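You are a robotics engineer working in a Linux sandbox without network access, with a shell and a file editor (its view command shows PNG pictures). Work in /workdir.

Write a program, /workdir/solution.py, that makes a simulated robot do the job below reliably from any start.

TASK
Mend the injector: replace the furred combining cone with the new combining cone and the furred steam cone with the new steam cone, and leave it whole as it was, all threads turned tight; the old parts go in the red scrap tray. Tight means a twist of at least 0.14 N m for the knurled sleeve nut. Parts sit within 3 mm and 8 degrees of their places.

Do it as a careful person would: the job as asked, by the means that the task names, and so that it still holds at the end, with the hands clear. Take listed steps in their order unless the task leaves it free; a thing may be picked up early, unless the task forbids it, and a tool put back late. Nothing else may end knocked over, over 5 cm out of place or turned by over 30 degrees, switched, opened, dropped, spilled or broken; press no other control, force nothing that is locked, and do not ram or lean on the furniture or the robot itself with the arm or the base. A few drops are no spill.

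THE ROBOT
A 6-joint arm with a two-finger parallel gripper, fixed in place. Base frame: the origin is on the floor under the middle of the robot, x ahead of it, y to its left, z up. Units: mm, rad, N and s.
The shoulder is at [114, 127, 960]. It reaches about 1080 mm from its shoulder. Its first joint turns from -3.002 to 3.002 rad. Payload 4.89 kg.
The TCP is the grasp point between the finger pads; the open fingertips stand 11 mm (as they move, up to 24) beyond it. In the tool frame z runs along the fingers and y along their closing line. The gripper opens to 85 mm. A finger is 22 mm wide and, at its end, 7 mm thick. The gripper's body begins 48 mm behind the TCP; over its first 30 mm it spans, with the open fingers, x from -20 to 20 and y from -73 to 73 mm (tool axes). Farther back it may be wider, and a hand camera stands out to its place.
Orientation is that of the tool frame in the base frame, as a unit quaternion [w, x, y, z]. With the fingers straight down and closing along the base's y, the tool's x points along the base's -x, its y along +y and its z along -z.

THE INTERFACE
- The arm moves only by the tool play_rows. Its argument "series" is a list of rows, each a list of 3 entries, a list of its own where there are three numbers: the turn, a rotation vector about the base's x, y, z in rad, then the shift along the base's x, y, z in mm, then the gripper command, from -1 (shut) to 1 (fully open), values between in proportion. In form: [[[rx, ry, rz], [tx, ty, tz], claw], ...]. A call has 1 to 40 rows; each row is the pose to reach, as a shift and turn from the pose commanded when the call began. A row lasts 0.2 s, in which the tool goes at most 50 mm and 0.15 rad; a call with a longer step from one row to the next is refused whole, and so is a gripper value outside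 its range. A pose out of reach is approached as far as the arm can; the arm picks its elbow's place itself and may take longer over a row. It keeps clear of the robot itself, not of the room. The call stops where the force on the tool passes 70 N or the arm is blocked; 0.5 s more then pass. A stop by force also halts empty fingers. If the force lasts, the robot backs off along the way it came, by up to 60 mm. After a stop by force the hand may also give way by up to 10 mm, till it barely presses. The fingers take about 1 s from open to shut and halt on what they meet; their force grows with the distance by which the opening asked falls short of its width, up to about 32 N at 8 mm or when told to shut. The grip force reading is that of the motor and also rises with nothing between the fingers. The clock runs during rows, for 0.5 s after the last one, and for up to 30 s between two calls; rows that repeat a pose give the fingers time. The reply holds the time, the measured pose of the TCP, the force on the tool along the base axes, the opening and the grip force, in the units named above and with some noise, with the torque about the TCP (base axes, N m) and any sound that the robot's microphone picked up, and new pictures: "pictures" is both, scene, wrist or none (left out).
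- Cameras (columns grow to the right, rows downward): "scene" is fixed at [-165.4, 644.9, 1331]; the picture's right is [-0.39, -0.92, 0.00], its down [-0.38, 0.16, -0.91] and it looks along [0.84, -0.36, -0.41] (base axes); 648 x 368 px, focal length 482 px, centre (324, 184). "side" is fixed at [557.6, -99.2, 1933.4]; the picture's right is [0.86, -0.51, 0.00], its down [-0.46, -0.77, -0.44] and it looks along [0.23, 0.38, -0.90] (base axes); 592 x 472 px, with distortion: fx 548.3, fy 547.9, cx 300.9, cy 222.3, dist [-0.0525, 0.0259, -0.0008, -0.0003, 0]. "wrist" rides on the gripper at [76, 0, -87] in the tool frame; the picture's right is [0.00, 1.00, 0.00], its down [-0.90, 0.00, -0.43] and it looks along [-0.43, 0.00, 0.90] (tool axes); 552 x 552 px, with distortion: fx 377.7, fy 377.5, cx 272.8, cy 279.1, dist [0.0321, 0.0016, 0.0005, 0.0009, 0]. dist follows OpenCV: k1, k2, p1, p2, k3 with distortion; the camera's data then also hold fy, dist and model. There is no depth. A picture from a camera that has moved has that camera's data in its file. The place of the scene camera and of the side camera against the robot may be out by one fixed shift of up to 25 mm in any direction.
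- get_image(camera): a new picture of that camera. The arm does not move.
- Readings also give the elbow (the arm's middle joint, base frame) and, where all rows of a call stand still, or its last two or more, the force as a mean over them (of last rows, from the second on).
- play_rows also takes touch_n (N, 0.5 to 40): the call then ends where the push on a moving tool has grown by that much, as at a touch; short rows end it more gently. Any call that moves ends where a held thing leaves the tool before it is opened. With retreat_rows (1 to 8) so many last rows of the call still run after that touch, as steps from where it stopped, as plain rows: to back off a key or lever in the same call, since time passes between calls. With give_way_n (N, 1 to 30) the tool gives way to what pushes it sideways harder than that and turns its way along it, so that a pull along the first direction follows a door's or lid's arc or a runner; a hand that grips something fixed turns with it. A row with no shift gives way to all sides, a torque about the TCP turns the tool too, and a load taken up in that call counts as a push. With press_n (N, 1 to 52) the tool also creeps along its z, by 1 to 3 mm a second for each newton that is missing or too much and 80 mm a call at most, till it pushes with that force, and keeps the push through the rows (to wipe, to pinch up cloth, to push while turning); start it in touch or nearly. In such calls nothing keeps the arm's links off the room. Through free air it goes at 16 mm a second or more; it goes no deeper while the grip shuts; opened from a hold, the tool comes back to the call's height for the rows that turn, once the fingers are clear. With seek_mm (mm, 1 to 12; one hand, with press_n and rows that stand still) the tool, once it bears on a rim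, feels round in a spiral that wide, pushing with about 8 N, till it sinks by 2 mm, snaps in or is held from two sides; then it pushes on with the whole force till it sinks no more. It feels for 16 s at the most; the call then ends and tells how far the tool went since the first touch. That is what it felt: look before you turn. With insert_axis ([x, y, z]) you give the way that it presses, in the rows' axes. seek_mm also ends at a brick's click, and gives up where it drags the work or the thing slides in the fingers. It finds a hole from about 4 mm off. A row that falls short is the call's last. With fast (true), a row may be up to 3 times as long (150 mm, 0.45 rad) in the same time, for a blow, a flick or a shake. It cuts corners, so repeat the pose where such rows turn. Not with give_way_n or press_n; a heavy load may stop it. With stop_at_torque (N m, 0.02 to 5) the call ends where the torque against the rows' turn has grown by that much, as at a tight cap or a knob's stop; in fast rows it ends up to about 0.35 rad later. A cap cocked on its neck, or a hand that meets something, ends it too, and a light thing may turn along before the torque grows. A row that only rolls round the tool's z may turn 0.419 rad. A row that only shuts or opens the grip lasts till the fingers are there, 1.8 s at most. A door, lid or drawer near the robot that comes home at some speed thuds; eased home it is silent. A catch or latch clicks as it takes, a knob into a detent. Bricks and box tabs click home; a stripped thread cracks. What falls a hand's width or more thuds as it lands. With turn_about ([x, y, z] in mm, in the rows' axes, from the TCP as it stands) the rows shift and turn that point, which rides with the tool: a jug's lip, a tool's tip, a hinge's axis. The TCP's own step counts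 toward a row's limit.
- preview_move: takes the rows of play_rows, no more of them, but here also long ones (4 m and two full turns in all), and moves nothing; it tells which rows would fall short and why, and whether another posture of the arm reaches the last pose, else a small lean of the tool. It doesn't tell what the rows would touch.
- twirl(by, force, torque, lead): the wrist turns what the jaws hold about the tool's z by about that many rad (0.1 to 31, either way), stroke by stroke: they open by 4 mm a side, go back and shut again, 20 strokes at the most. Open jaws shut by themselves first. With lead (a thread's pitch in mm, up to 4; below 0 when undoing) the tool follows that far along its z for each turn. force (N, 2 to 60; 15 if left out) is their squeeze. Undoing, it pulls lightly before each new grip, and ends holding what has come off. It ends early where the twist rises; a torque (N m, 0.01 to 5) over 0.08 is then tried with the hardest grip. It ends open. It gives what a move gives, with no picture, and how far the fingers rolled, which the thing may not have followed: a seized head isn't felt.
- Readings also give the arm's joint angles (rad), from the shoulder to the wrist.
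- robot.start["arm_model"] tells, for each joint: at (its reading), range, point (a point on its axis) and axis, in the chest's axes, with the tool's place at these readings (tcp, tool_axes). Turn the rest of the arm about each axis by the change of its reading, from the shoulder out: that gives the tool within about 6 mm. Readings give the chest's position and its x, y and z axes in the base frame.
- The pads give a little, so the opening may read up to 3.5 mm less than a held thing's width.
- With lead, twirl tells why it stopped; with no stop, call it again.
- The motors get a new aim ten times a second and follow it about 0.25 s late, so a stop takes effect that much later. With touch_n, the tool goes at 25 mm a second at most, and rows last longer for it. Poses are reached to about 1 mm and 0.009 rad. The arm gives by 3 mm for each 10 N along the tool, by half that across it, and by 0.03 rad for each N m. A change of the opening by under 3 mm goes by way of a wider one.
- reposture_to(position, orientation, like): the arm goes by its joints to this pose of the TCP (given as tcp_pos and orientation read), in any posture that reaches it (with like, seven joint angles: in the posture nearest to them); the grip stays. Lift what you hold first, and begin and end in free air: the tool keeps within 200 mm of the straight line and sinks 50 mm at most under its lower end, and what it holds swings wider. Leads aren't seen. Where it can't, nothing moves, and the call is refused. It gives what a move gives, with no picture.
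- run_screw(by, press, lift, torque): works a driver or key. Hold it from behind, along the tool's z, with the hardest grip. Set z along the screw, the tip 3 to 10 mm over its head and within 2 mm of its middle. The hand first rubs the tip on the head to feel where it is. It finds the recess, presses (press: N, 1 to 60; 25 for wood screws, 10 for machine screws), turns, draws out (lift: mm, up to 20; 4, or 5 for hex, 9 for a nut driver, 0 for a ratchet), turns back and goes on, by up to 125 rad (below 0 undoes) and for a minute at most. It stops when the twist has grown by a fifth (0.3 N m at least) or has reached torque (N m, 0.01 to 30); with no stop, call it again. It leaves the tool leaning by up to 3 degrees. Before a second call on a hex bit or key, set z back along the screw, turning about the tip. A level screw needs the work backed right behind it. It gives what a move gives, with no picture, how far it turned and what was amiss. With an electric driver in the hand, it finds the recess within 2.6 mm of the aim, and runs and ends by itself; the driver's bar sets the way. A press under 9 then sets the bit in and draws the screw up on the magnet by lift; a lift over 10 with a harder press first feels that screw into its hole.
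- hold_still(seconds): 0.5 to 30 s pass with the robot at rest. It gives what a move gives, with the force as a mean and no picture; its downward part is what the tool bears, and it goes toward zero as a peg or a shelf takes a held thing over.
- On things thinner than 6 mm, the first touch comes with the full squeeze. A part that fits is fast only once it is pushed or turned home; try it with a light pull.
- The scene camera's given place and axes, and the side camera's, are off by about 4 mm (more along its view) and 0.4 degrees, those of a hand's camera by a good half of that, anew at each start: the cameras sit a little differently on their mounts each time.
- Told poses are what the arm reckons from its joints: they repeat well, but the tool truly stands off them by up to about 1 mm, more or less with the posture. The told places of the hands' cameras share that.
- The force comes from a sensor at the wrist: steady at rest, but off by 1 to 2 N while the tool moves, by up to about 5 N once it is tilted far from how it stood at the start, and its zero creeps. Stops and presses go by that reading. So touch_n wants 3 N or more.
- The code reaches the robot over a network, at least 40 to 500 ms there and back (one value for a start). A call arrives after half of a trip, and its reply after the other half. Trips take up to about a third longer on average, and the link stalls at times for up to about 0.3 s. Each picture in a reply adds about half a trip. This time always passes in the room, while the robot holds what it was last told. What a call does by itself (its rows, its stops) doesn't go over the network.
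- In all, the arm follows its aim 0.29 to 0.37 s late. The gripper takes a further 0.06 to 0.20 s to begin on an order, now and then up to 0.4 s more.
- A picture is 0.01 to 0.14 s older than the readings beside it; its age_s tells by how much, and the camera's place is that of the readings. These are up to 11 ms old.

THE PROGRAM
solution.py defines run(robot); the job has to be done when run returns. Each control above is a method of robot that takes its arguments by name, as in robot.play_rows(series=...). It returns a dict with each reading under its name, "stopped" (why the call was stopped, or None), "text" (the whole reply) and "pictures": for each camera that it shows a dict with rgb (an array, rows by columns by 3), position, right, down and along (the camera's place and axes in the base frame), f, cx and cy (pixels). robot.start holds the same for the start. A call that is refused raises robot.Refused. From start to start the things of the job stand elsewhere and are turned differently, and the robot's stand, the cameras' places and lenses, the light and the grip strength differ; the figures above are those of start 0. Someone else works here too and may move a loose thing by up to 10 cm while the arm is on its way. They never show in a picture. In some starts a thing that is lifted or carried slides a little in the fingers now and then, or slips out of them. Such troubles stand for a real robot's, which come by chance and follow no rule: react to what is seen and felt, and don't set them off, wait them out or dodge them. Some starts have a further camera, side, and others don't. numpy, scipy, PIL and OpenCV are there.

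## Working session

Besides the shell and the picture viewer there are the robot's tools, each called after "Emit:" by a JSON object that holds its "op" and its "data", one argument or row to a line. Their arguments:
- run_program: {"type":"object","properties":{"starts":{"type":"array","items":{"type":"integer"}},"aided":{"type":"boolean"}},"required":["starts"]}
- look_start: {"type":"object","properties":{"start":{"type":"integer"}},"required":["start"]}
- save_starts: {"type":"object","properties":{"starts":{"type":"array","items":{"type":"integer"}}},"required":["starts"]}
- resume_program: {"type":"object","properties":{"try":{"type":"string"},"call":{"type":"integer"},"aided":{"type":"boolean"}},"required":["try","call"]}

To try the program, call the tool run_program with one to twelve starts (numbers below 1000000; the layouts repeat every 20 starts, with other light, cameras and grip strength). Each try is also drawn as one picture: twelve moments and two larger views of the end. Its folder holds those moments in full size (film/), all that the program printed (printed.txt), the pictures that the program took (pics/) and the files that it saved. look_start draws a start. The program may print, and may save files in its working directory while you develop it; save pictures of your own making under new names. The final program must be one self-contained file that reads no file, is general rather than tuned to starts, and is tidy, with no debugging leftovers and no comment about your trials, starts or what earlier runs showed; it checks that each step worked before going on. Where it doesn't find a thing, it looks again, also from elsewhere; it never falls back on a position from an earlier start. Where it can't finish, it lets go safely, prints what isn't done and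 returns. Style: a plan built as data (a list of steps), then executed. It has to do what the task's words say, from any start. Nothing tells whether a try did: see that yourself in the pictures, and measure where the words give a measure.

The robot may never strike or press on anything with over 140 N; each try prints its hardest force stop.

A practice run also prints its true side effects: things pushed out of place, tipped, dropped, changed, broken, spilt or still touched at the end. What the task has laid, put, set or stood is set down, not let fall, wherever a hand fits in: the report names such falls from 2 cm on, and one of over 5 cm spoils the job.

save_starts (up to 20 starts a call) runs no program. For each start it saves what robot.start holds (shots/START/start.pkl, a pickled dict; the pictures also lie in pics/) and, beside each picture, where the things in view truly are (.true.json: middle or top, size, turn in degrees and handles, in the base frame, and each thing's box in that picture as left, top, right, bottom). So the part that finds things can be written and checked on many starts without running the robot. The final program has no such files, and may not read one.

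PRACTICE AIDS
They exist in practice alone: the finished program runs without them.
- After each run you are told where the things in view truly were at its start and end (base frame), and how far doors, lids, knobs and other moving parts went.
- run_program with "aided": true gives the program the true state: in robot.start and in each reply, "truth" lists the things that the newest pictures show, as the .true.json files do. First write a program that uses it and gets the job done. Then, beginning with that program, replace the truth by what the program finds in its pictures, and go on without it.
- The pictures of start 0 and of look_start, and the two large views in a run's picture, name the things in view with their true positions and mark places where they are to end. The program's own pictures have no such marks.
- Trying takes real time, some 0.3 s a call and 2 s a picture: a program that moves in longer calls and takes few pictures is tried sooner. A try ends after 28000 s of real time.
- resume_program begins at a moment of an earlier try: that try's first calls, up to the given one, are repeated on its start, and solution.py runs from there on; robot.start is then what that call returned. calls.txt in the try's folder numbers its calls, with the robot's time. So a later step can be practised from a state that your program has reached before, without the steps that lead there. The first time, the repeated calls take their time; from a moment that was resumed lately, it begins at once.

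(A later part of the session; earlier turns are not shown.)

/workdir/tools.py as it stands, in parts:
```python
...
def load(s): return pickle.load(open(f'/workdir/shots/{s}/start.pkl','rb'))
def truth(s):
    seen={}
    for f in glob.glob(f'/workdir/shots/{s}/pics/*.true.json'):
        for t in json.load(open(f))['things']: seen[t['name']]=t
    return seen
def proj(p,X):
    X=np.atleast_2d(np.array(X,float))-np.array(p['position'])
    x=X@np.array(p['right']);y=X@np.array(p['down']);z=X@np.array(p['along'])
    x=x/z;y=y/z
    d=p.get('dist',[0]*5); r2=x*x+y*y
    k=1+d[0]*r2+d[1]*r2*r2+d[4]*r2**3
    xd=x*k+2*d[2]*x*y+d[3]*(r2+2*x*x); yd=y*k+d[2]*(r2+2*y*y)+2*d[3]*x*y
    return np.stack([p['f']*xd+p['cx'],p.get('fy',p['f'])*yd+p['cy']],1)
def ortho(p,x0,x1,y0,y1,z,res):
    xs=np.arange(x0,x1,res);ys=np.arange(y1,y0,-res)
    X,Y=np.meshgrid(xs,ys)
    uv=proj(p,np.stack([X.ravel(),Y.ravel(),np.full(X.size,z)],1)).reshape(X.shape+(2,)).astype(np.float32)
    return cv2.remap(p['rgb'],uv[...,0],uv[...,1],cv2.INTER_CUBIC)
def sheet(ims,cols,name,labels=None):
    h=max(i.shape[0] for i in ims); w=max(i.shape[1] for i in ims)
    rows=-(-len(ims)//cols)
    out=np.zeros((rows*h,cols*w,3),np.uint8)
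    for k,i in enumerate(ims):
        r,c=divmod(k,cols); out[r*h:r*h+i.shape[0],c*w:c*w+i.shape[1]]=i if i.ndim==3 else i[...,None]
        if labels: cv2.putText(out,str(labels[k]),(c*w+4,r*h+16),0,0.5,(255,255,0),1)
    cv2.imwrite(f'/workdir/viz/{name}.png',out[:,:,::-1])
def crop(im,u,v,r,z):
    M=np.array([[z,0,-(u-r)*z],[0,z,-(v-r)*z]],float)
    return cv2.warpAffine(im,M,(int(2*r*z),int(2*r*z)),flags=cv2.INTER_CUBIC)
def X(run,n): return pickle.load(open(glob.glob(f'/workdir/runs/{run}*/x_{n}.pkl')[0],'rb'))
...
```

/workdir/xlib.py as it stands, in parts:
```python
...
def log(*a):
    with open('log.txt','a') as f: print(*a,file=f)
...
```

Emit:
{"op": "run_program", "data": {
  "starts": [4,9,14,17,25,31],
  "aided": true
}}

```text
start 4: the program ran to its end; ended at 44 s after 40 calls; force stops 0; side effects: none; picture: runs/006_start4/film.png
truly, at the start (base frame, mm): injector body middle [652.0, 513.0, 899.0], turned -36.0 degrees; new combining cone middle [773.0, 369.0, 884.0], turned 12.0 degrees; new steam cone middle [841.0, 329.0, 866.0], turned -145.0 degrees; knurled sleeve nut middle [652.0, 513.0, 951.0], turned -36.0 degrees; red scrap tray top [536.0, 645.0, 864.0], turned 126.0 degrees
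truly, at the end (base frame, mm): injector body middle [652.0, 513.0, 899.0], turned -36.0 degrees; new combining cone middle [773.0, 369.0, 884.0], turned 12.0 degrees; new steam cone middle [841.0, 329.0, 866.0], turned -145.0 degrees; knurled sleeve nut middle [652.0, 513.0, 951.0], turned -36.0 degrees; red scrap tray top [536.0, 645.0, 864.0], turned 126.0 degrees; cone board middle [737.0, 367.0, 873.0], turned -42.0 degrees; cross slide handwheel middle [835.0, 696.0, 998.0], turned to 0.0 degrees (shut 0.0, open 360.0); feed lever middle [912.0, 671.0, 930.0], turned to 0.0 degrees (shut 0.0, open 50.0); injector leaflet middle [1005.0, 173.0, 993.0], turned -48.0 degrees; large carriage handwheel middle [847.0, 731.0, 918.0], turned to -0.0 degrees (shut 0.0, open 360.0); small top slide handwheel middle [990.0, 702.0, 1033.0], turned to -0.0 degrees (shut 0.0, open 360.0); red scrap tray middle [536.0, 645.0, 874.0], turned -54.0 degrees; tailstock clamp lever middle [1133.0, 575.0, 1043.0], turned to 0.0 degrees (shut 0.0, open 60.0); tool post lever middle [882.0, 777.0, 1101.0], turned to 0.0 degrees (shut 0.0, open 90.0); top slide middle [912.0, 781.0, 1038.0], slid to -0.0 (shut -8.0, open 30.0); cross slide middle [927.0, 785.0, 1004.0], slid to 0.0 (shut -20.0, open 12.0)
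truly, parts that move: whistle valve lever turns from 0 (shut) to 12 (open) degrees: -0 at the start, -0 to -0 on the way, -0 at the end; cross slide handwheel turns from 0 (shut) to 360 (open) degrees: 0 at the start, 0 to 0 on the way, 0 at the end; tool post lever turns from 0 (shut) to 90 (open) degrees: 0 at the start, 0 to 0 on the way, 0 at the end; large carriage handwheel turns from 0 (shut) to 360 (open) degrees: -0 at the start, -0 to -0 on the way, -0 at the end; top slide slides from -8 (shut) to 30 (open) mm: -0 at the start, -0 to -0 on the way, -0 at the end; direction switch turns from -45 (shut) to 45 (open) degrees: 45 at the start, 45 to 45 on the way, 45 at the end; feed lever turns from 0 (shut) to 50 (open) degrees: 0 at the start, 0 to 0 on the way, 0 at the end; small top slide handwheel turns from 0 (shut) to 360 (open) degrees: -0 at the start, -0 to -0 on the way, -0 at the end

start 9: the program ran to its end; ended at 46 s after 40 calls; force stops 0; side effects: none; picture: runs/006_start9/film.png
truly, at the start (base frame, mm): injector body middle [664.0, 612.0, 899.0], turned -82.0 degrees; new combining cone middle [763.0, 333.0, 884.0], turned 110.0 degrees; new steam cone middle [729.0, 381.0, 881.0], turned -46.0 degrees; knurled sleeve nut middle [664.0, 612.0, 951.0], turned -82.0 degrees; red scrap tray top [490.0, 530.0, 864.0], turned 135.0 degrees; red scrap tray middle [490.0, 530.0, 874.0], turned -45.0 degrees
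truly, at the end (base frame, mm): injector body middle [664.0, 612.0, 899.0], turned -82.0 degrees; new combining cone middle [763.0, 333.0, 884.0], turned 110.0 degrees; new steam cone middle [729.0, 381.0, 881.0], turned -46.0 degrees; knurled sleeve nut middle [664.0, 612.0, 951.0], turned -82.0 degrees; red scrap tray top [490.0, 530.0, 864.0], turned 135.0 degrees; cone board middle [760.0, 315.0, 873.0], turned -63.0 degrees; red scrap tray middle [490.0, 530.0, 874.0], turned -45.0 degrees; cross slide handwheel middle [835.0, 625.0, 998.0], turned to 0.0 degrees (shut 0.0, open 360.0); large carriage handwheel middle [848.0, 660.0, 918.0], turned to -0.0 degrees (shut 0.0, open 360.0); feed lever middle [913.0, 600.0, 930.0], turned to 0.0 degrees (shut 0.0, open 50.0); tool post lever middle [882.0, 706.0, 1101.0], turned to 0.0 degrees (shut 0.0, open 90.0); top slide middle [912.0, 709.0, 1038.0], slid to -0.0 (shut -8.0, open 30.0); small top slide handwheel middle [990.0, 631.0, 1033.0], turned to -0.0 degrees (shut 0.0, open 360.0); cross slide middle [927.0, 714.0, 1004.0], slid to 0.0 (shut -20.0, open 12.0); swarf-covered tool holder middle [878.0, 764.0, 1072.0], turned -45.0 degrees; whistle valve middle [502.0, 756.0, 875.0], turned -33.0 degrees
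truly, parts that move: whistle valve lever turns from 0 (shut) to 12 (open) degrees: -0 at the start, -0 to -0 on the way, -0 at the end; direction switch turns from -45 (shut) to 45 (open) degrees: 45 at the start, 45 to 45 on the way, 45 at the end; cross slide handwheel turns from 0 (shut) to 360 (open) degrees: 0 at the start, 0 to 0 on the way, 0 at the end; tool post lever turns from 0 (shut) to 90 (open) degrees: 0 at the start, 0 to 0 on the way, 0 at the end; chuck jaw slides from -1 (shut) to 9 (open) mm: 0 at the start, 0 to 0 on the way, 0 at the end; red isolator switch turns from 0 (shut) to 90 (open) degrees: 90 at the start, 90 to 90 on the way, 90 at the end; speed dial turns from -120 (shut) to 120 (open) degrees: 40 at the start, 40 to 40 on the way, 40 at the end; red stop button slides from 0 (shut) to 5 (open) mm: -0 at the start, -0 to -0 on the way, -0 at the end

start 14: the program ran to its end; ended at 47 s after 40 calls; force stops 0; side effects: none; picture: runs/006_start14/film.png
truly, at the start (base frame, mm): injector body middle [566.0, 558.0, 899.0], turned -50.0 degrees; new combining cone middle [754.0, 380.0, 867.0], turned -115.0 degrees; new steam cone middle [633.0, 509.0, 871.0], turned 64.0 degrees; knurled sleeve nut middle [566.0, 558.0, 951.0], turned -50.0 degrees; red scrap tray top [458.0, 667.0, 864.0], turned 131.0 degrees; red scrap tray middle [458.0, 667.0, 874.0], turned -49.0 degrees
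truly, at the end (base frame, mm): injector body middle [566.0, 558.0, 899.0], turned -50.0 degrees; new combining cone middle [754.0, 380.0, 867.0], turned -115.0 degrees; new steam cone middle [633.0, 509.0, 871.0], turned 64.0 degrees; knurled sleeve nut middle [566.0, 558.0, 951.0], turned -50.0 degrees; furred steam cone middle [566.0, 558.0, 956.0], turned -50.0 degrees; red scrap tray top [458.0, 667.0, 864.0], turned 131.0 degrees; red scrap tray middle [458.0, 667.0, 874.0], turned -49.0 degrees; cone board middle [674.0, 424.0, 873.0], turned -34.0 degrees; cross slide handwheel middle [764.0, 766.0, 998.0], turned to 0.0 degrees (shut 0.0, open 360.0); large carriage handwheel middle [777.0, 802.0, 918.0], turned to -0.0 degrees (shut 0.0, open 360.0); feed lever middle [842.0, 741.0, 930.0], turned to 0.0 degrees (shut 0.0, open 50.0); tool post lever middle [811.0, 847.0, 1101.0], turned to 0.0 degrees (shut 0.0, open 90.0); whistle valve middle [432.0, 898.0, 875.0], turned -33.0 degrees; top slide middle [841.0, 851.0, 1038.0], slid to -0.0 (shut -8.0, open 30.0); small top slide handwheel middle [919.0, 772.0, 1033.0], turned to -0.0 degrees (shut 0.0, open 360.0); cross slide middle [856.0, 855.0, 1004.0], slid to 0.0 (shut -20.0, open 12.0)
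truly, parts that move: cross slide handwheel turns from 0 (shut) to 360 (open) degrees: 0 at the start, 0 to 0 on the way, 0 at the end; tool post lever turns from 0 (shut) to 90 (open) degrees: 0 at the start, 0 to 0 on the way, 0 at the end; large carriage handwheel turns from 0 (shut) to 360 (open) degrees: -0 at the start, -0 to -0 on the way, -0 at the end; feed lever turns from 0 (shut) to 50 (open) degrees: 0 at the start, 0 to 0 on the way, 0 at the end; top slide slides from -8 (shut) to 30 (open) mm: -0 at the start, -0 to -0 on the way, -0 at the end; small top slide handwheel turns from 0 (shut) to 360 (open) degrees: -0 at the start, -0 to -0 on the way, -0 at the end; cross slide slides from -20 (shut) to 12 (open) mm: 0 at the start, 0 to 0 on the way, 0 at the end; whistle valve lever turns from 0 (shut) to 12 (open) degrees: -0 at the start, -0 to -0 on the way, -0 at the end

start 17: the program ran to its end; ended at 51 s after 40 calls; force stops 0; side effects: none; picture: runs/006_start17/film.png
truly, at the start (base frame, mm): injector body middle [689.0, 484.0, 899.0], turned -67.0 degrees; new combining cone middle [793.0, 240.0, 874.0], turned 147.0 degrees; new steam cone middle [759.0, 442.0, 866.0], turned 38.0 degrees; knurled sleeve nut middle [689.0, 484.0, 951.0], turned -67.0 degrees; red scrap tray top [561.0, 602.0, 864.0], turned 148.0 degrees; cone board middle [817.0, 363.0, 873.0], turned -46.0 degrees
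truly, at the end (base frame, mm): injector body middle [689.0, 484.0, 899.0], turned -67.0 degrees; new combining cone middle [793.0, 240.0, 874.0], turned 147.0 degrees; new steam cone middle [759.0, 442.0, 866.0], turned 38.0 degrees; knurled sleeve nut middle [689.0, 484.0, 951.0], turned -67.0 degrees; furred steam cone middle [689.0, 484.0, 956.0], turned -67.0 degrees; red scrap tray top [561.0, 602.0, 864.0], turned 148.0 degrees; red scrap tray middle [561.0, 602.0, 874.0], turned -32.0 degrees; cross slide handwheel middle [870.0, 660.0, 998.0], turned to 0.0 degrees (shut 0.0, open 360.0); cone board middle [817.0, 363.0, 873.0], turned -46.0 degrees; large carriage handwheel middle [883.0, 696.0, 918.0], turned to -0.0 degrees (shut 0.0, open 360.0); feed lever middle [948.0, 635.0, 930.0], turned to 0.0 degrees (shut 0.0, open 50.0); tool post lever middle [917.0, 741.0, 1101.0], turned to 0.0 degrees (shut 0.0, open 90.0); top slide middle [947.0, 745.0, 1038.0], slid to -0.0 (shut -8.0, open 30.0); union nut middle [537.0, 792.0, 888.0], turned -33.0 degrees; whistle valve middle [538.0, 792.0, 875.0], turned -33.0 degrees; swarf-covered tool holder middle [913.0, 800.0, 1072.0], turned -45.0 degrees
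truly, parts that move: whistle valve lever turns from 0 (shut) to 12 (open) degrees: -0 at the start, -0 to -0 on the way, -0 at the end; cross slide handwheel turns from 0 (shut) to 360 (open) degrees: 0 at the start, 0 to 0 on the way, 0 at the end; tool post lever turns from 0 (shut) to 90 (open) degrees: 0 at the start, 0 to 0 on the way, 0 at the end; large carriage handwheel turns from 0 (shut) to 360 (open) degrees: -0 at the start, -0 to -0 on the way, -0 at the end; top slide slides from -8 (shut) to 30 (open) mm: -0 at the start, -0 to -0 on the way, -0 at the end; direction switch turns from -45 (shut) to 45 (open) degrees: 45 at the start, 45 to 45 on the way, 45 at the end; feed lever turns from 0 (shut) to 50 (open) degrees: 0 at the start, 0 to 0 on the way, 0 at the end; small top slide handwheel turns from 0 (shut) to 360 (open) degrees: -0 at the start, -0 to -0 on the way, -0 at the end

start 25: the program ran to its end; ended at 49 s after 40 calls; force stops 0; side effects: none; picture: runs/006_start25/film.png
truly, at the start (base frame, mm): injector body middle [588.0, 581.0, 899.0], turned -4.0 degrees; new combining cone middle [480.0, 558.0, 874.0], turned 43.0 degrees; new steam cone middle [711.0, 371.0, 881.0], turned -129.0 degrees; knurled sleeve nut middle [588.0, 581.0, 951.0], turned -4.0 degrees; red scrap tray top [437.0, 739.0, 864.0], turned 116.0 degrees; cone board middle [663.0, 424.0, 873.0], turned -46.0 degrees
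truly, at the end (base frame, mm): injector body middle [588.0, 581.0, 899.0], turned -4.0 degrees; new combining cone middle [480.0, 558.0, 874.0], turned 43.0 degrees; new steam cone middle [711.0, 371.0, 881.0], turned -129.0 degrees; knurled sleeve nut middle [588.0, 581.0, 951.0], turned -4.0 degrees; red scrap tray top [437.0, 739.0, 864.0], turned 116.0 degrees; cone board middle [663.0, 424.0, 873.0], turned -46.0 degrees; injector leaflet middle [925.0, 239.0, 993.0], turned -47.0 degrees; cross slide handwheel middle [764.0, 766.0, 998.0], turned to 0.0 degrees (shut 0.0, open 360.0); feed lever middle [842.0, 741.0, 930.0], turned to 0.0 degrees (shut 0.0, open 50.0); red scrap tray middle [437.0, 739.0, 874.0], turned -64.0 degrees; large carriage handwheel middle [777.0, 802.0, 918.0], turned to -0.0 degrees (shut 0.0, open 360.0); small top slide handwheel middle [919.0, 772.0, 1033.0], turned to -0.0 degrees (shut 0.0, open 360.0)
truly, parts that move: cross slide handwheel turns from 0 (shut) to 360 (open) degrees: 0 at the start, 0 to 0 on the way, 0 at the end; whistle valve lever turns from 0 (shut) to 12 (open) degrees: -0 at the start, -0 to -0 on the way, -0 at the end; tool post lever turns from 0 (shut) to 90 (open) degrees: 0 at the start, 0 to 0 on the way, 0 at the end; large carriage handwheel turns from 0 (shut) to 360 (open) degrees: -0 at the start, -0 to -0 on the way, -0 at the end; top slide slides from -8 (shut) to 30 (open) mm: -0 at the start, -0 to -0 on the way, -0 at the end; feed lever turns from 0 (shut) to 50 (open) degrees: 0 at the start, 0 to 0 on the way, 0 at the end; direction switch turns from -45 (shut) to 45 (open) degrees: 45 at the start, 45 to 45 on the way, 45 at the end; small top slide handwheel turns from 0 (shut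) to 360 (open) degrees: -0 at the start, -0 to -0 on the way, -0 at the end

start 31: the program ran to its end; ended at 44 s after 40 calls; force stops 0; side effects: none; picture: runs/006_start31/film.png
truly, at the start (base frame, mm): injector body middle [598.0, 667.0, 899.0], turned -45.0 degrees; new combining cone middle [667.0, 613.0, 874.0], turned 86.0 degrees; new steam cone middle [613.0, 500.0, 871.0], turned 115.0 degrees; knurled sleeve nut middle [598.0, 667.0, 951.0], turned -45.0 degrees; red scrap tray top [491.0, 796.0, 864.0], turned 133.0 degrees
truly, at the end (base frame, mm): injector body middle [598.0, 667.0, 899.0], turned -45.0 degrees; new combining cone middle [667.0, 613.0, 874.0], turned 86.0 degrees; new steam cone middle [613.0, 500.0, 871.0], turned 115.0 degrees; knurled sleeve nut middle [598.0, 667.0, 951.0], turned -45.0 degrees; red scrap tray top [491.0, 796.0, 864.0], turned 133.0 degrees; cone board middle [679.0, 509.0, 873.0], turned -45.0 degrees; red scrap tray middle [491.0, 796.0, 874.0], turned -47.0 degrees; cross slide handwheel middle [764.0, 837.0, 998.0], turned to 0.0 degrees (shut 0.0, open 360.0); feed lever middle [842.0, 812.0, 930.0], turned to 0.0 degrees (shut 0.0, open 50.0); large carriage handwheel middle [777.0, 873.0, 918.0], turned to -0.0 degrees (shut 0.0, open 360.0); union nut middle [431.0, 969.0, 888.0], turned -33.0 degrees; whistle valve middle [432.0, 968.0, 875.0], turned -33.0 degrees; tool post lever middle [811.0, 918.0, 1101.0], turned to 0.0 degrees (shut 0.0, open 90.0)
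truly, parts that move: cross slide handwheel turns from 0 (shut) to 360 (open) degrees: 0 at the start, 0 to 0 on the way, 0 at the end; tool post lever turns from 0 (shut) to 90 (open) degrees: 0 at the start, 0 to 0 on the way, 0 at the end; feed lever turns from 0 (shut) to 50 (open) degrees: 0 at the start, 0 to 0 on the way, 0 at the end; large carriage handwheel turns from 0 (shut) to 360 (open) degrees: -0 at the start, -0 to -0 on the way, -0 at the end; small top slide handwheel turns from 0 (shut) to 360 (open) degrees: -0 at the start, -0 to -0 on the way, -0 at the end; top slide slides from -8 (shut) to 30 (open) mm: -0 at the start, -0 to -0 on the way, -0 at the end; cross slide slides from -20 (shut) to 12 (open) mm: 0 at the start, 0 to 0 on the way, 0 at the end
```

```bash
cd /workdir; ls -lt runs | head -8; for d in runs/00[6-9]* runs/01*; do echo $d $(stat -c %y $d/x_s0.pkl $d/x_m2.pkl | cut -c12-19); grep -c stopped $d/log.txt; done
```

```text
total 40
drwxr-xr-x 4 agent agent 4096 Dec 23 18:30 006_start17
drwxr-xr-x 4 agent agent 4096 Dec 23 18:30 006_start14
drwxr-xr-x 4 agent agent 4096 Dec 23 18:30 006_start9
drwxr-xr-x 4 agent agent 4096 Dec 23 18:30 006_start25
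drwxr-xr-x 4 agent agent 4096 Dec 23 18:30 006_start31
drwxr-xr-x 4 agent agent 4096 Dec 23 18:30 006_start4
drwxr-xr-x 4 agent agent 4096 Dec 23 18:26 005_start0
runs/006_start14 18:29:39 18:30:25
0
runs/006_start17 18:29:40 18:30:31
0
runs/006_start25 18:29:13 18:30:00
0
runs/006_start31 18:29:14 18:30:00
0
runs/006_start4 18:29:12 18:29:57
0
runs/006_start9 18:29:13 18:30:01
0
runs/01*stat: cannot statx 'runs/01*/x_s0.pkl': No such file or directory
stat: cannot statx 'runs/01*/x_m2.pkl': No such file or directory
grep: runs/01*/log.txt: No such file or directory
```

```bash
cd /workdir; python3 -c "
from tools import *
ims=[];L=[]
for s,n in [(4,'s2'),(4,'s4'),(9,'s1'),(17,'s2'),(25,'s3'),(31,'s2')]:
    ims.append(X(f'006_start{s}',n)['pic']['rgb'][:440]);L.append(f'{s}{n}')
sheet(ims,3,'s',L)
ims=[];L=[]
for s,nm,pre in [(4,'new steam cone','m'),(14,'new combining cone','c'),(17,'new steam cone','m'),(9,'new steam cone','m'),(31,'new steam cone','m'),(31,'new combining cone','c')]:
    T=pickle.load(open(f'runs/006_start{s}/truth.pkl','rb'))
    for i in range(3):
        p=X(f'006_start{s}',f'{pre}{i}')['pic'];u,v=proj(p,T[nm]['centre'])[0]
        ims.append(crop(p['rgb'],u,v,40,3));L.append(f'{s}{pre}{i}')
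sheet(ims,6,'s2',L)
"
```

```text
(no output)
```

View /workdir/viz/s.png

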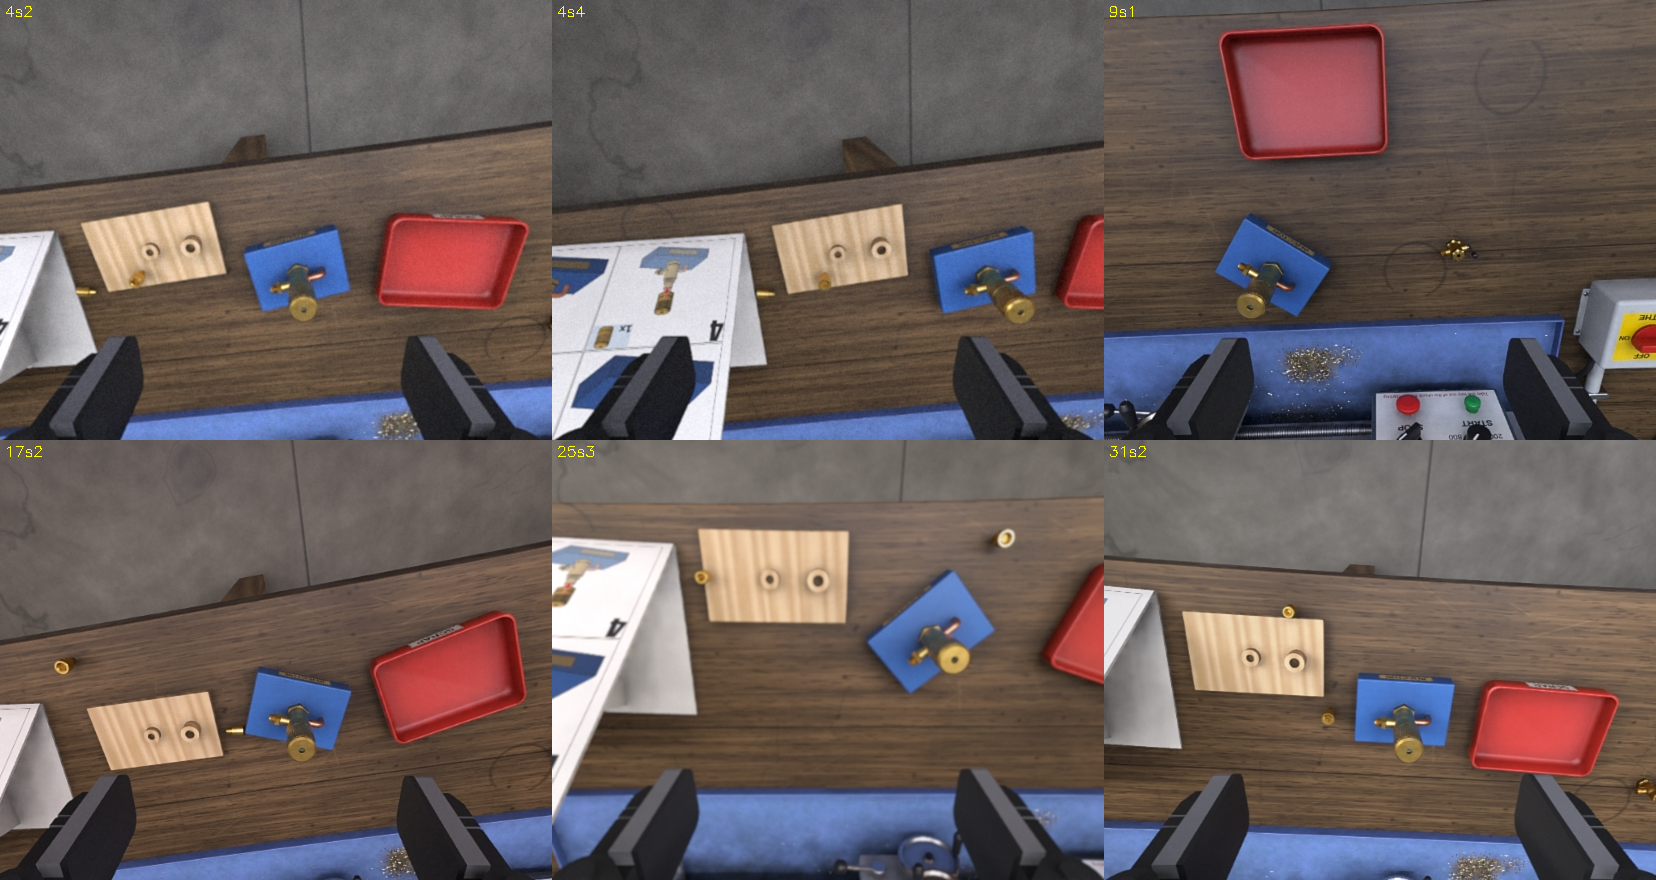

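View /workdir/viz/s2.png

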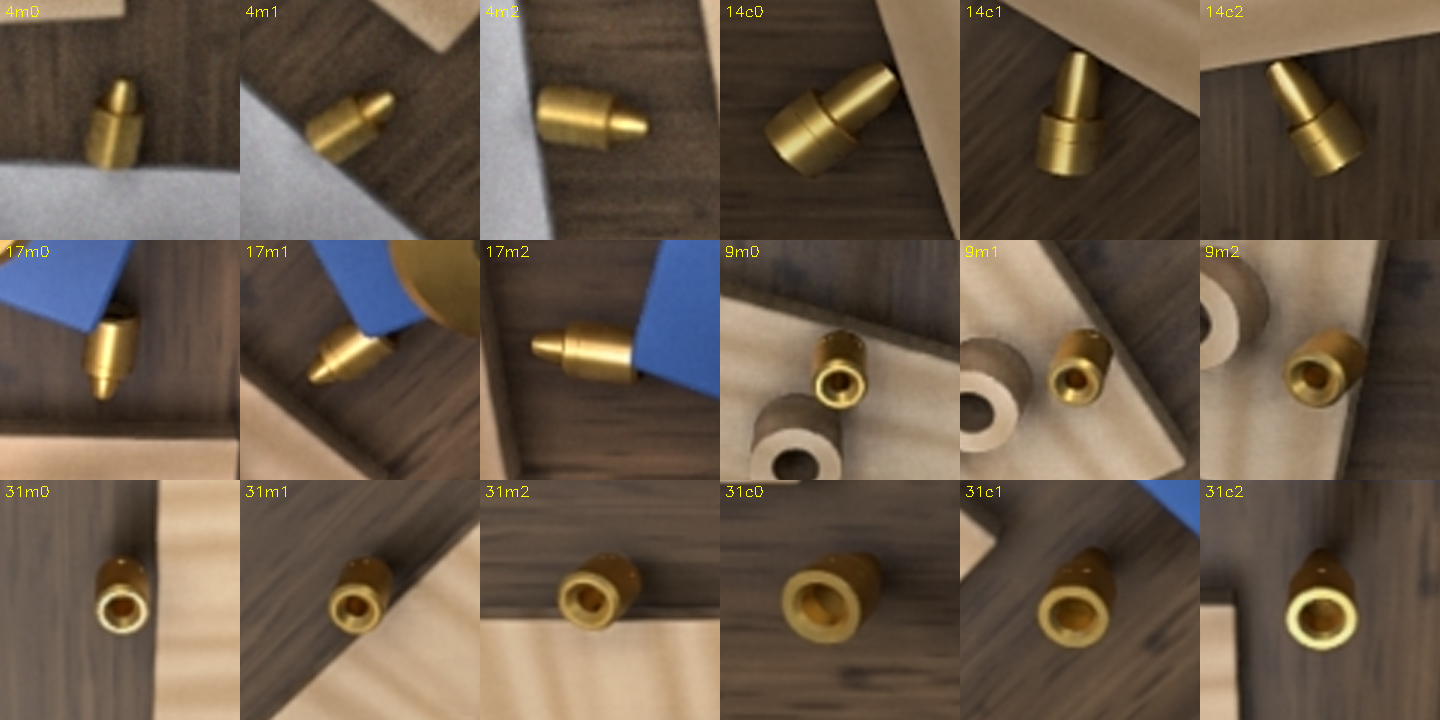

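```bash
cd /workdir; python3 -c "
from tools import *
ims=[];L=[]
def feat(rgb):
    f=np.log(cv2.GaussianBlur(rgb.astype(np.float32),(0,0),0.8)+6)
    return f[...,1]-f[...,2], f[...,0]-f[...,1], f[...,1]
for s in (4,9,14,17,25,31):
    T=pickle.load(open(f'runs/006_start{s}/truth.pkl','rb'))
    p=X(f'006_start{s}','s2')['pic']; y,r,g=feat(p['rgb'])
    def at(P,k=2):
        u,v=np.round(proj(p,P)[0]).astype(int); 
        return np.round([np.median(m[v-k:v+k+1,u-k:u+k+1]) for m in (y,r,g)],2).tolist()
    n=np.array(T['knurled sleeve nut']['centre']); yw=np.radians(T['injector body']['yaw'])
    m=(y>0.1)&(r>0.1)&(r<0.45)&(g<4.9)
    tr_=T['red scrap tray']; tc=tr_.get('top',tr_.get('centre'))
    print(s,'wood',np.round([np.median(q[m]) for q in (y,r,g)],2),np.round([np.std(q[m]) for q in (y,r,g)],2),'nut',at(n+[8,0,21],1),'base',at(n+[-25*np.sin(-yw),-25*np.cos(yw),-66]),'tray',at(tc),'floor',at(n*[.6,.6,0]+[0,0,860],8) if s!=9 else '')
    if s in(4,17,25):
        ims.append(np.clip(y[:440]*200+60,0,255).astype(np.uint8))
for s,n in ((4,'c1'),(9,'c1'),(14,'m1')):
    p=X(f'006_start{s}',n)['pic']; y,r,g=feat(p['rgb']); ims.append(np.clip(y[:440]*200+60,0,255).astype(np.uint8))
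sheet(ims,3,'s')
ims=[]
for s,nm,n,z in [(4,'new steam cone','m2',866),(14,'new combining cone','c2',867)]:
    T=pickle.load(open(f'runs/006_start{s}/truth.pkl','rb'));c=T[nm]['centre']
    ims.append(ortho(X(f'006_start{s}',n)['pic'],c[0]-20,c[0]+20,c[1]-20,c[1]+20,z,0.1))
ims.append(ortho(X('004','b1')['pic'],649-20,649+20,509-20,509+20,939,0.1))
ims.append(ortho(X('002','f')['pic'],649-20,649+20,509-20,509+20,972,0.1))
ims.append(ortho(X('004','n1')['pic'],688-20,688+20,314-20,314+20,888,0.1))
ims.append(ortho(X('005','m1')['pic'],748-20,748+20,408-20,408+20,892,0.1))
ims.append(ortho(X('004','c1')['pic'],649-20,649+20,509-20,509+20,952,0.1))
ims.append(ortho(X('003','g')['pic'],649-20,649+20,509-20,509+20,967,0.1))
for im in ims:
    for k in range(0,400,50): im[k,::5]=255; im[::5,k]=255
sheet(ims,4,'s2')
"
```

```text
4 wood [0.2  0.19 4.49] [0.06 0.03 0.16] nut [0.5199999809265137, 0.18000000715255737, 4.849999904632568] base [-0.5099999904632568, -0.4399999976158142, 4.789999961853027] tray [0.019999999552965164, 1.0, 4.400000095367432] floor [-0.4099999964237213, -0.1899999976158142, 4.369999885559082]
9 wood [0.17 0.17 4.38] [0.07 0.03 0.18] nut [0.5400000214576721, 0.1599999964237213, 4.619999885559082] base [-0.5600000023841858, -0.47999998927116394, 4.599999904632568] tray [-0.07999999821186066, 0.6200000047683716, 4.679999828338623] floor 
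14 wood [0.26 0.22 4.21] [0.07 0.03 0.2 ] nut [0.550000011920929, 0.20000000298023224, 4.639999866485596] base [-0.47999998927116394, -0.4099999964237213, 4.53000020980835] tray [0.05999999865889549, 0.9700000286102295, 4.230000019073486] floor [-0.38999998569488525, -0.15000000596046448, 4.010000228881836]
17 wood [0.21 0.24 4.41] [0.07 0.03 0.16] nut [0.5799999833106995, 0.2199999988079071, 4.760000228881836] base [-0.5, -0.38999998569488525, 4.670000076293945] tray [0.019999999552965164, 1.0, 4.320000171661377] floor [-0.4000000059604645, -0.17000000178813934, 4.329999923706055]
25 wood [0.24 0.22 4.43] [0.07 0.03 0.16] nut [0.5099999904632568, 0.20999999344348907, 4.71999979019165] base [-0.47999998927116394, -0.4300000071525574, 4.71999979019165] tray [0.07999999821186066, 1.0399999618530273, 4.28000020980835] floor [-0.4000000059604645, -0.15000000596046448, 4.360000133514404]
31 wood [0.21 0.2  4.54] [0.07 0.03 0.2 ] nut [0.4699999988079071, 0.18000000715255737, 4.789999961853027] base [-0.49000000953674316, -0.4399999976158142, 4.820000171661377] tray [0.03999999910593033, 1.0199999809265137, 4.420000076293945] floor [-0.3799999952316284, -0.2199999988079071, 5.010000228881836]
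```

View /workdir/viz/s.png

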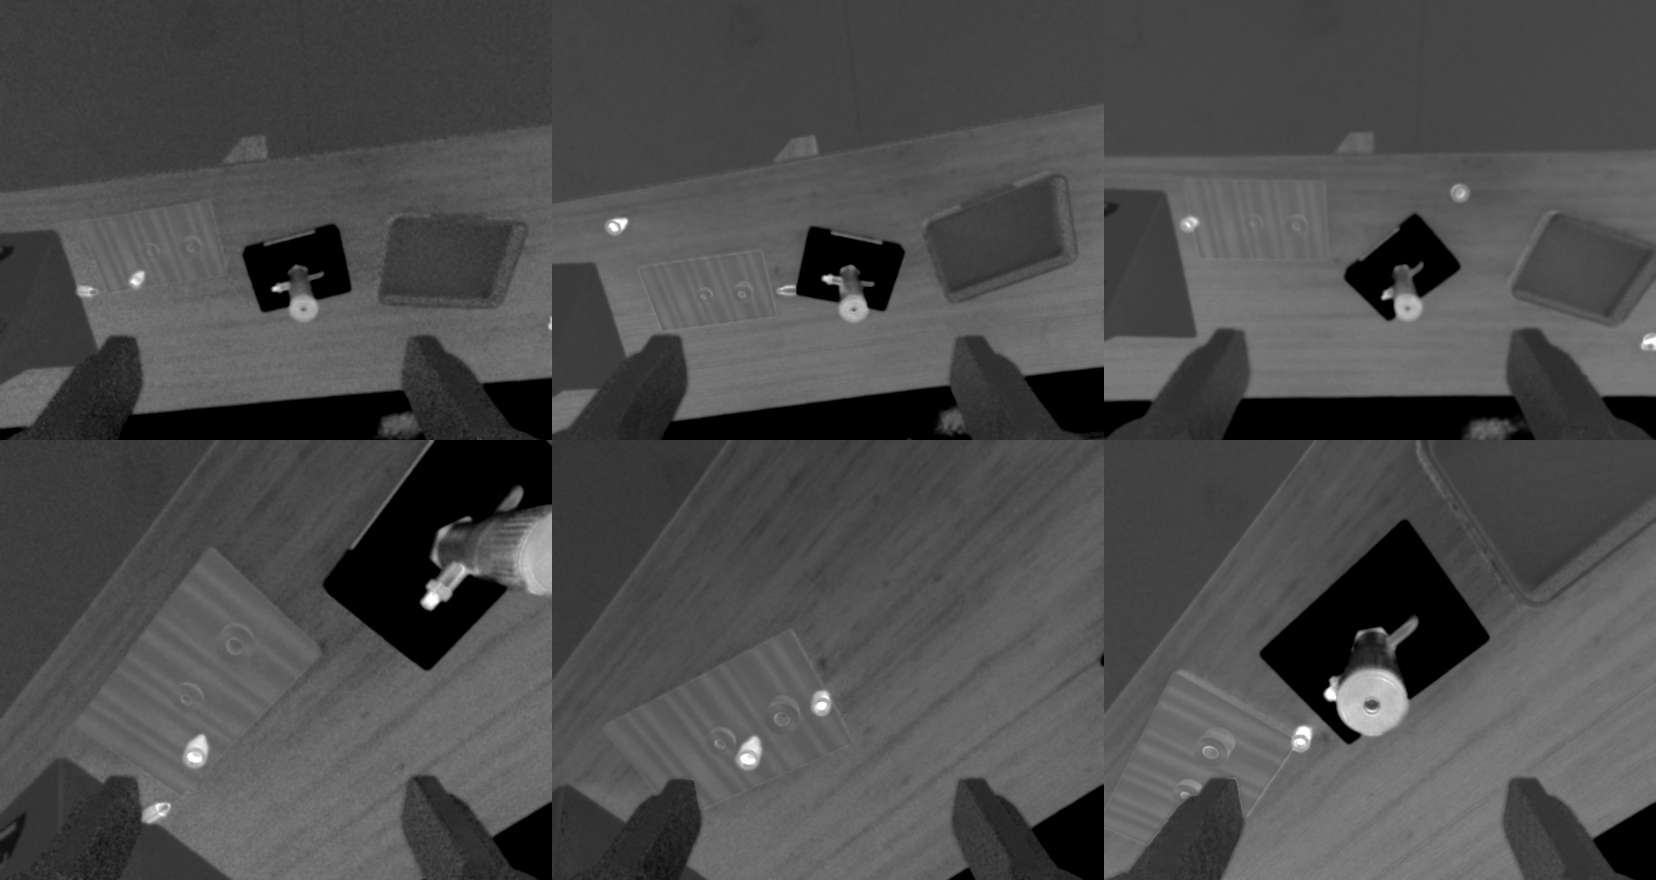

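View /workdir/viz/s2.png

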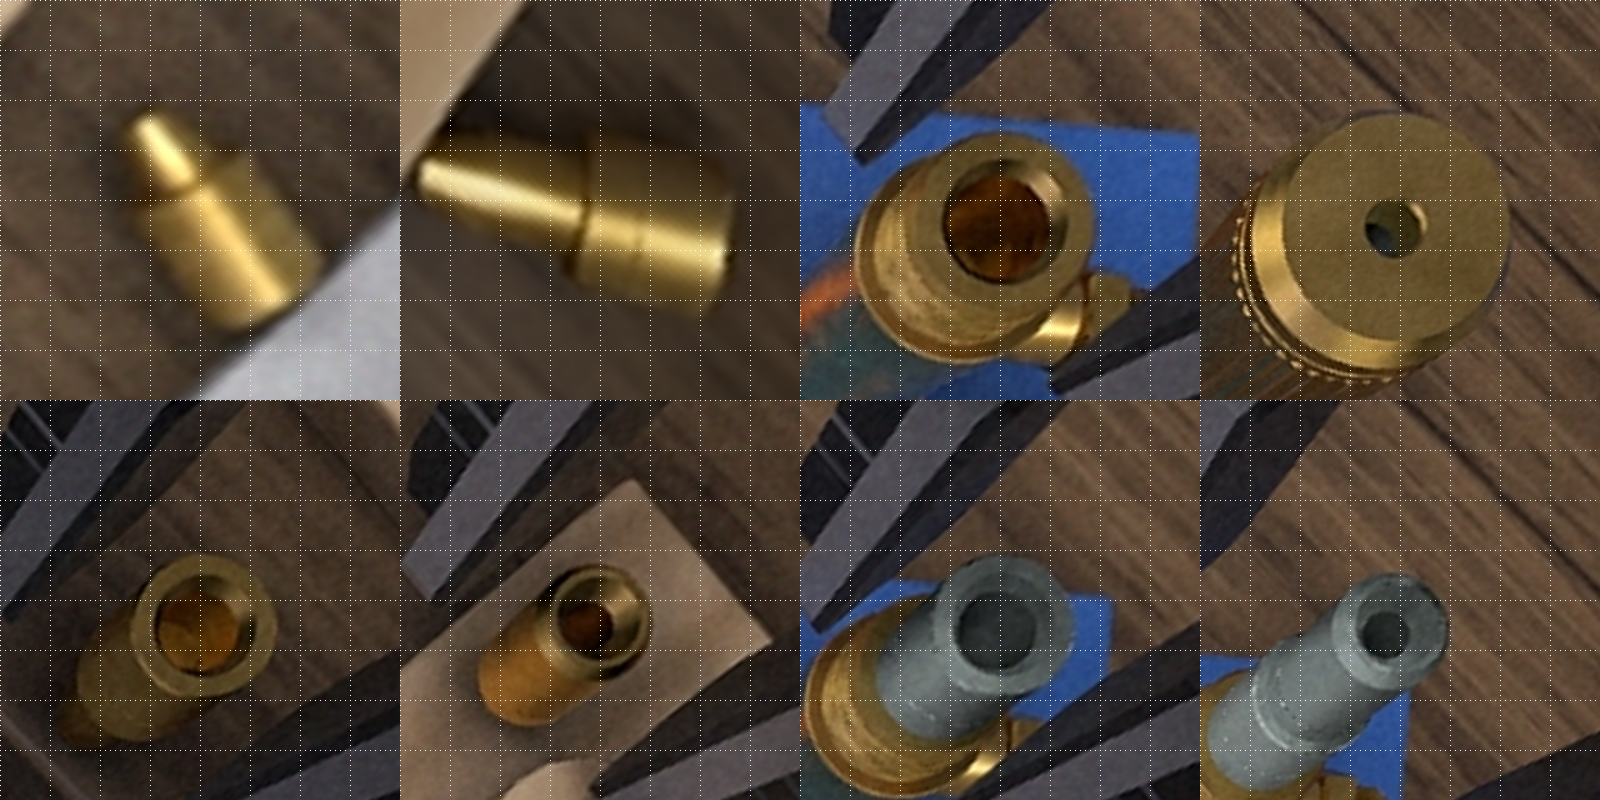

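```bash
cd /workdir; grep -A1 ^move runs/006_start9/log.txt | grep ^move | cut -c1-60,120-330 | sed -n '3,10p'; python3 -c "
from tools import *
for n in ['s1','k0','k1','k3']:
    x=X('006_start9',n); print(n,x['last']['tcp_pos'],x['last']['orientation'],x['last']['joint angles'],x['last']['stopped'])
import pickle
T=pickle.load(open('runs/006_start9/truth.pkl','rb'))
p=X('004','n0')['pic']; print({k:v for k,v in p.items() if k!='rgb'}); print(X('004','n0')['rep'].keys())
ims=[ortho(X('005','m0')['pic'],700,860,280,440,z,0.3) for z in (870,886)]+[ortho(X('003','f')['pic'],569,729,429,589,885,0.3)]
for im in ims:
    for k in np.arange(0,533,10/0.3).round().astype(int): im[k,::5]=255; im[::5,k]=255
sheet(ims,3,'s')
"
```

```text
move | t: 4.5 pos: [503.8, 632.2, 1199.4] force: [-0.6, 0.2, 0.1 out of reach, approached as far as the arm can: row 1 (row 1: joint 3 at its end (1 is at the shoulder); short by 29.0 mm and 0.0 rad) 
move | t: 6.4 pos: [603.1, 516.1, 1200.0] force: [-0.6, 0.4,e: 0.1 
move | t: 7.8 pos: [636.8, 516.0, 1199.1] force: [-1.2, 0.7, 0.0 out of reach, approached as far as the arm can: row 1 (row 1: joint 3 at its end (1 is at the shoulder); short by 7.0 mm and 0.0 rad) 
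move | t: 9.7 pos: [711.9, 397.2, 1200.9] force: [-0.8, 0.2,: 0.0 
move | t: 11.2 pos: [721.8, 397.5, 1199.5] force: [-0.3, 0.4: 0.1 out of reach, approached as far as the arm can: row 1 (row 1: joint 3 at its end (1 is at the shoulder); short by 28.0 mm and 0.0 rad) 
move | t: 12.5 pos: [717.6, 407.8, 1198.3] force: [-0.6, -0. 0.0 out of reach, approached as far as the arm can: row 1 (row 1: joint 3 at its end (1 is at the shoulder); short by 34.0 mm and 0.0 rad) 
move | t: 14.1 pos: [692.0, 498.9, 1153.8] force: [0.0, -0.40 out of reach, approached as far as the arm can: row 3 (row 3: joint 3 at its end (1 is at the shoulder); short by 35.0 mm and 0.0 rad) 
move | t: 16.2 pos: [663.9, 611.7, 1011.9] force: [0.0, 0.2, 0.1 
s1 [503.8, 632.2, 1199.4] [0.0, -0.362, 0.932, 0.001] [0.784, 0.923, 0.0, 0.038, 0.963, 1.569, 0.044] None
k0 [692.0, 498.9, 1153.8] [0.005, -0.362, 0.932, 0.002] [0.501, 0.997, 0.0, 0.024, 1.031, 1.569, -0.241] None
k1 [663.9, 611.7, 1011.9] [-0.001, -0.366, 0.931, 0.0] [0.635, 1.033, 0.0, 0.34, 1.372, 1.571, -0.113] None
k3 [663.3, 611.1, 1046.9] [0.0, 0.369, 0.929, 0.001] [0.635, 1.141, 0.0, 0.031, 1.175, 1.571, 1.391] None
{'position': array([ 631.2,  265.6, 1016.8]), 'right': array([-0.6472,  0.7624,  0.0018]), 'down': array([0.6889, 0.5838, 0.4298]), 'along': array([ 0.3266,  0.2794, -0.9029]), 'f': 377.7, 'cx': 272.8, 'cy': 279.1, 'fy': 377.5, 'dist': array([0.0321, 0.0016, 0.0005, 0.0009, 0.    ]), 'model': 'radial', 'age_s': 0.04}
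dict_keys(['stopped', 'text', 'taken', 'truth'])
```

Emit:
{"op": "save_starts", "data": {
  "starts": [20,21,22,23,24,26,27,28,29,30,41,52,63,74,85,96,107,118,139,155]
}}

```text
shots/20: start.pkl, pics/000_scene.true.json, pics/000_wrist.true.json, pics/000_side.true.json
shots/21: start.pkl, pics/000_scene.true.json, pics/000_wrist.true.json, pics/000_side.true.json
shots/22: start.pkl, pics/000_scene.true.json, pics/000_wrist.true.json, pics/000_side.true.json
shots/23: start.pkl, pics/000_scene.true.json, pics/000_wrist.true.json, pics/000_side.true.json
shots/24: start.pkl, pics/000_scene.true.json, pics/000_wrist.true.json, pics/000_side.true.json
shots/26: start.pkl, pics/000_scene.true.json, pics/000_wrist.true.json, pics/000_side.true.json
shots/27: start.pkl, pics/000_scene.true.json, pics/000_wrist.true.json, pics/000_side.true.json
shots/28: start.pkl, pics/000_scene.true.json, pics/000_wrist.true.json, pics/000_side.true.json
shots/29: start.pkl, pics/000_scene.true.json, pics/000_wrist.true.json, pics/000_side.true.json
shots/30: start.pkl, pics/000_scene.true.json, pics/000_wrist.true.json, pics/000_side.true.json
shots/41: start.pkl, pics/000_scene.true.json, pics/000_wrist.true.json, pics/000_side.true.json
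shots/52: start.pkl, pics/000_scene.true.json, pics/000_wrist.true.json, pics/000_side.true.json
shots/63: start.pkl, pics/000_scene.true.json, pics/000_wrist.true.json, pics/000_side.true.json
shots/74: start.pkl, pics/000_scene.true.json, pics/000_wrist.true.json, pics/000_side.true.json
shots/85: start.pkl, pics/000_scene.true.json, pics/000_wrist.true.json, pics/000_side.true.json
shots/96: start.pkl, pics/000_scene.true.json, pics/000_wrist.true.json, pics/000_side.true.json
shots/107: start.pkl, pics/000_scene.true.json, pics/000_wrist.true.json, pics/000_side.true.json
shots/118: start.pkl, pics/000_scene.true.json, pics/000_wrist.true.json, pics/000_side.true.json
shots/139: start.pkl, pics/000_scene.true.json, pics/000_wrist.true.json, pics/000_side.true.json
shots/155: start.pkl, pics/000_scene.true.json, pics/000_wrist.true.json, pics/000_side.true.json
```

```bash
cd /workdir; python3 -c "
from tools import *
for s in [20, 21, 22, 23, 24, 26, 27, 28, 29, 30, 41, 52, 63, 74, 85, 96, 107, 118, 139, 155]:
    d=load(s);t=truth(s);t0=truth(s%20)
    print(s,list(d['pictures']),[round(x) for x in d['pictures']['scene']['position']],[(np.array(t[n]['centre'])-t0[n]['centre']).astype(int).tolist()+[t[n]['tilt']] for n in ('new combining cone','new steam cone')])
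"
```

```text
20 ['scene', 'wrist', 'side'] [746, -652, 1261] [[0, 0, 0, 0], [0, 0, 0, 0]]
21 ['scene', 'wrist', 'side'] [626, 1545, 1570] [[0, 0, 0, 0], [0, 0, 0, 0]]
22 ['scene', 'wrist', 'side'] [1761, 305, 1202] [[0, 0, 0, 0], [0, 0, 0, 0]]
23 ['scene', 'wrist', 'side'] [1674, 137, 1195] [[0, 0, 0, 0], [0, 0, 0, 0]]
24 ['scene', 'wrist', 'side'] [847, 374, 1941] [[0, 0, 0, 0], [0, 0, 0, 90]]
26 ['scene', 'wrist', 'side'] [1617, 388, 1368] [[0, 0, 0, 0], [0, 0, 0, 0]]
27 ['scene', 'wrist', 'side'] [1679, 498, 1316] [[0, 0, 0, 0], [0, 0, 0, 0]]
28 ['scene', 'wrist', 'side'] [-388, 283, 1350] [[0, 0, 0, 0], [-1, 0, 0, 0]]
29 ['scene', 'wrist', 'side'] [1668, 2, 1250] [[0, 0, 0, 0], [0, 0, 0, 0]]
30 ['scene', 'wrist', 'side'] [1599, 212, 1308] [[0, 0, 0, 0], [0, 0, 0, 0]]
41 ['scene', 'wrist', 'side'] [1696, 380, 1273] [[0, 0, 0, 0], [0, 0, 0, 0]]
52 ['scene', 'wrist', 'side'] [-305, 444, 1248] [[0, 0, 0, 0], [0, 0, 0, 0]]
63 ['scene', 'wrist', 'side'] [706, 1421, 1760] [[-1, 1, 0, 0], [0, 0, 0, 0]]
74 ['scene', 'wrist', 'side'] [865, -575, 1274] [[0, 0, 0, 75], [-1, 0, 0, 0]]
85 ['scene', 'wrist', 'side'] [577, -564, 1265] [[0, 0, 0, 0], [0, 0, 0, 0]]
96 ['scene', 'wrist', 'side'] [876, -601, 1248] [[0, 0, 0, 0], [0, 0, 0, 0]]
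107 ['scene', 'wrist', 'side'] [1698, 463, 1285] [[0, 0, 0, 0], [0, 0, 0, 0]]
118 ['scene', 'wrist', 'side'] [1555, 281, 1365] [[0, 0, 0, 0], [0, 0, 0, 0]]
139 ['scene', 'wrist', 'side'] [-315, 406, 1283] [[0, 0, 0, 0], [0, 0, 0, 0]]
155 ['scene', 'wrist', 'side'] [1714, 252, 1349] [[0, 0, 0, 0], [0, 0, 0, 0]]
```

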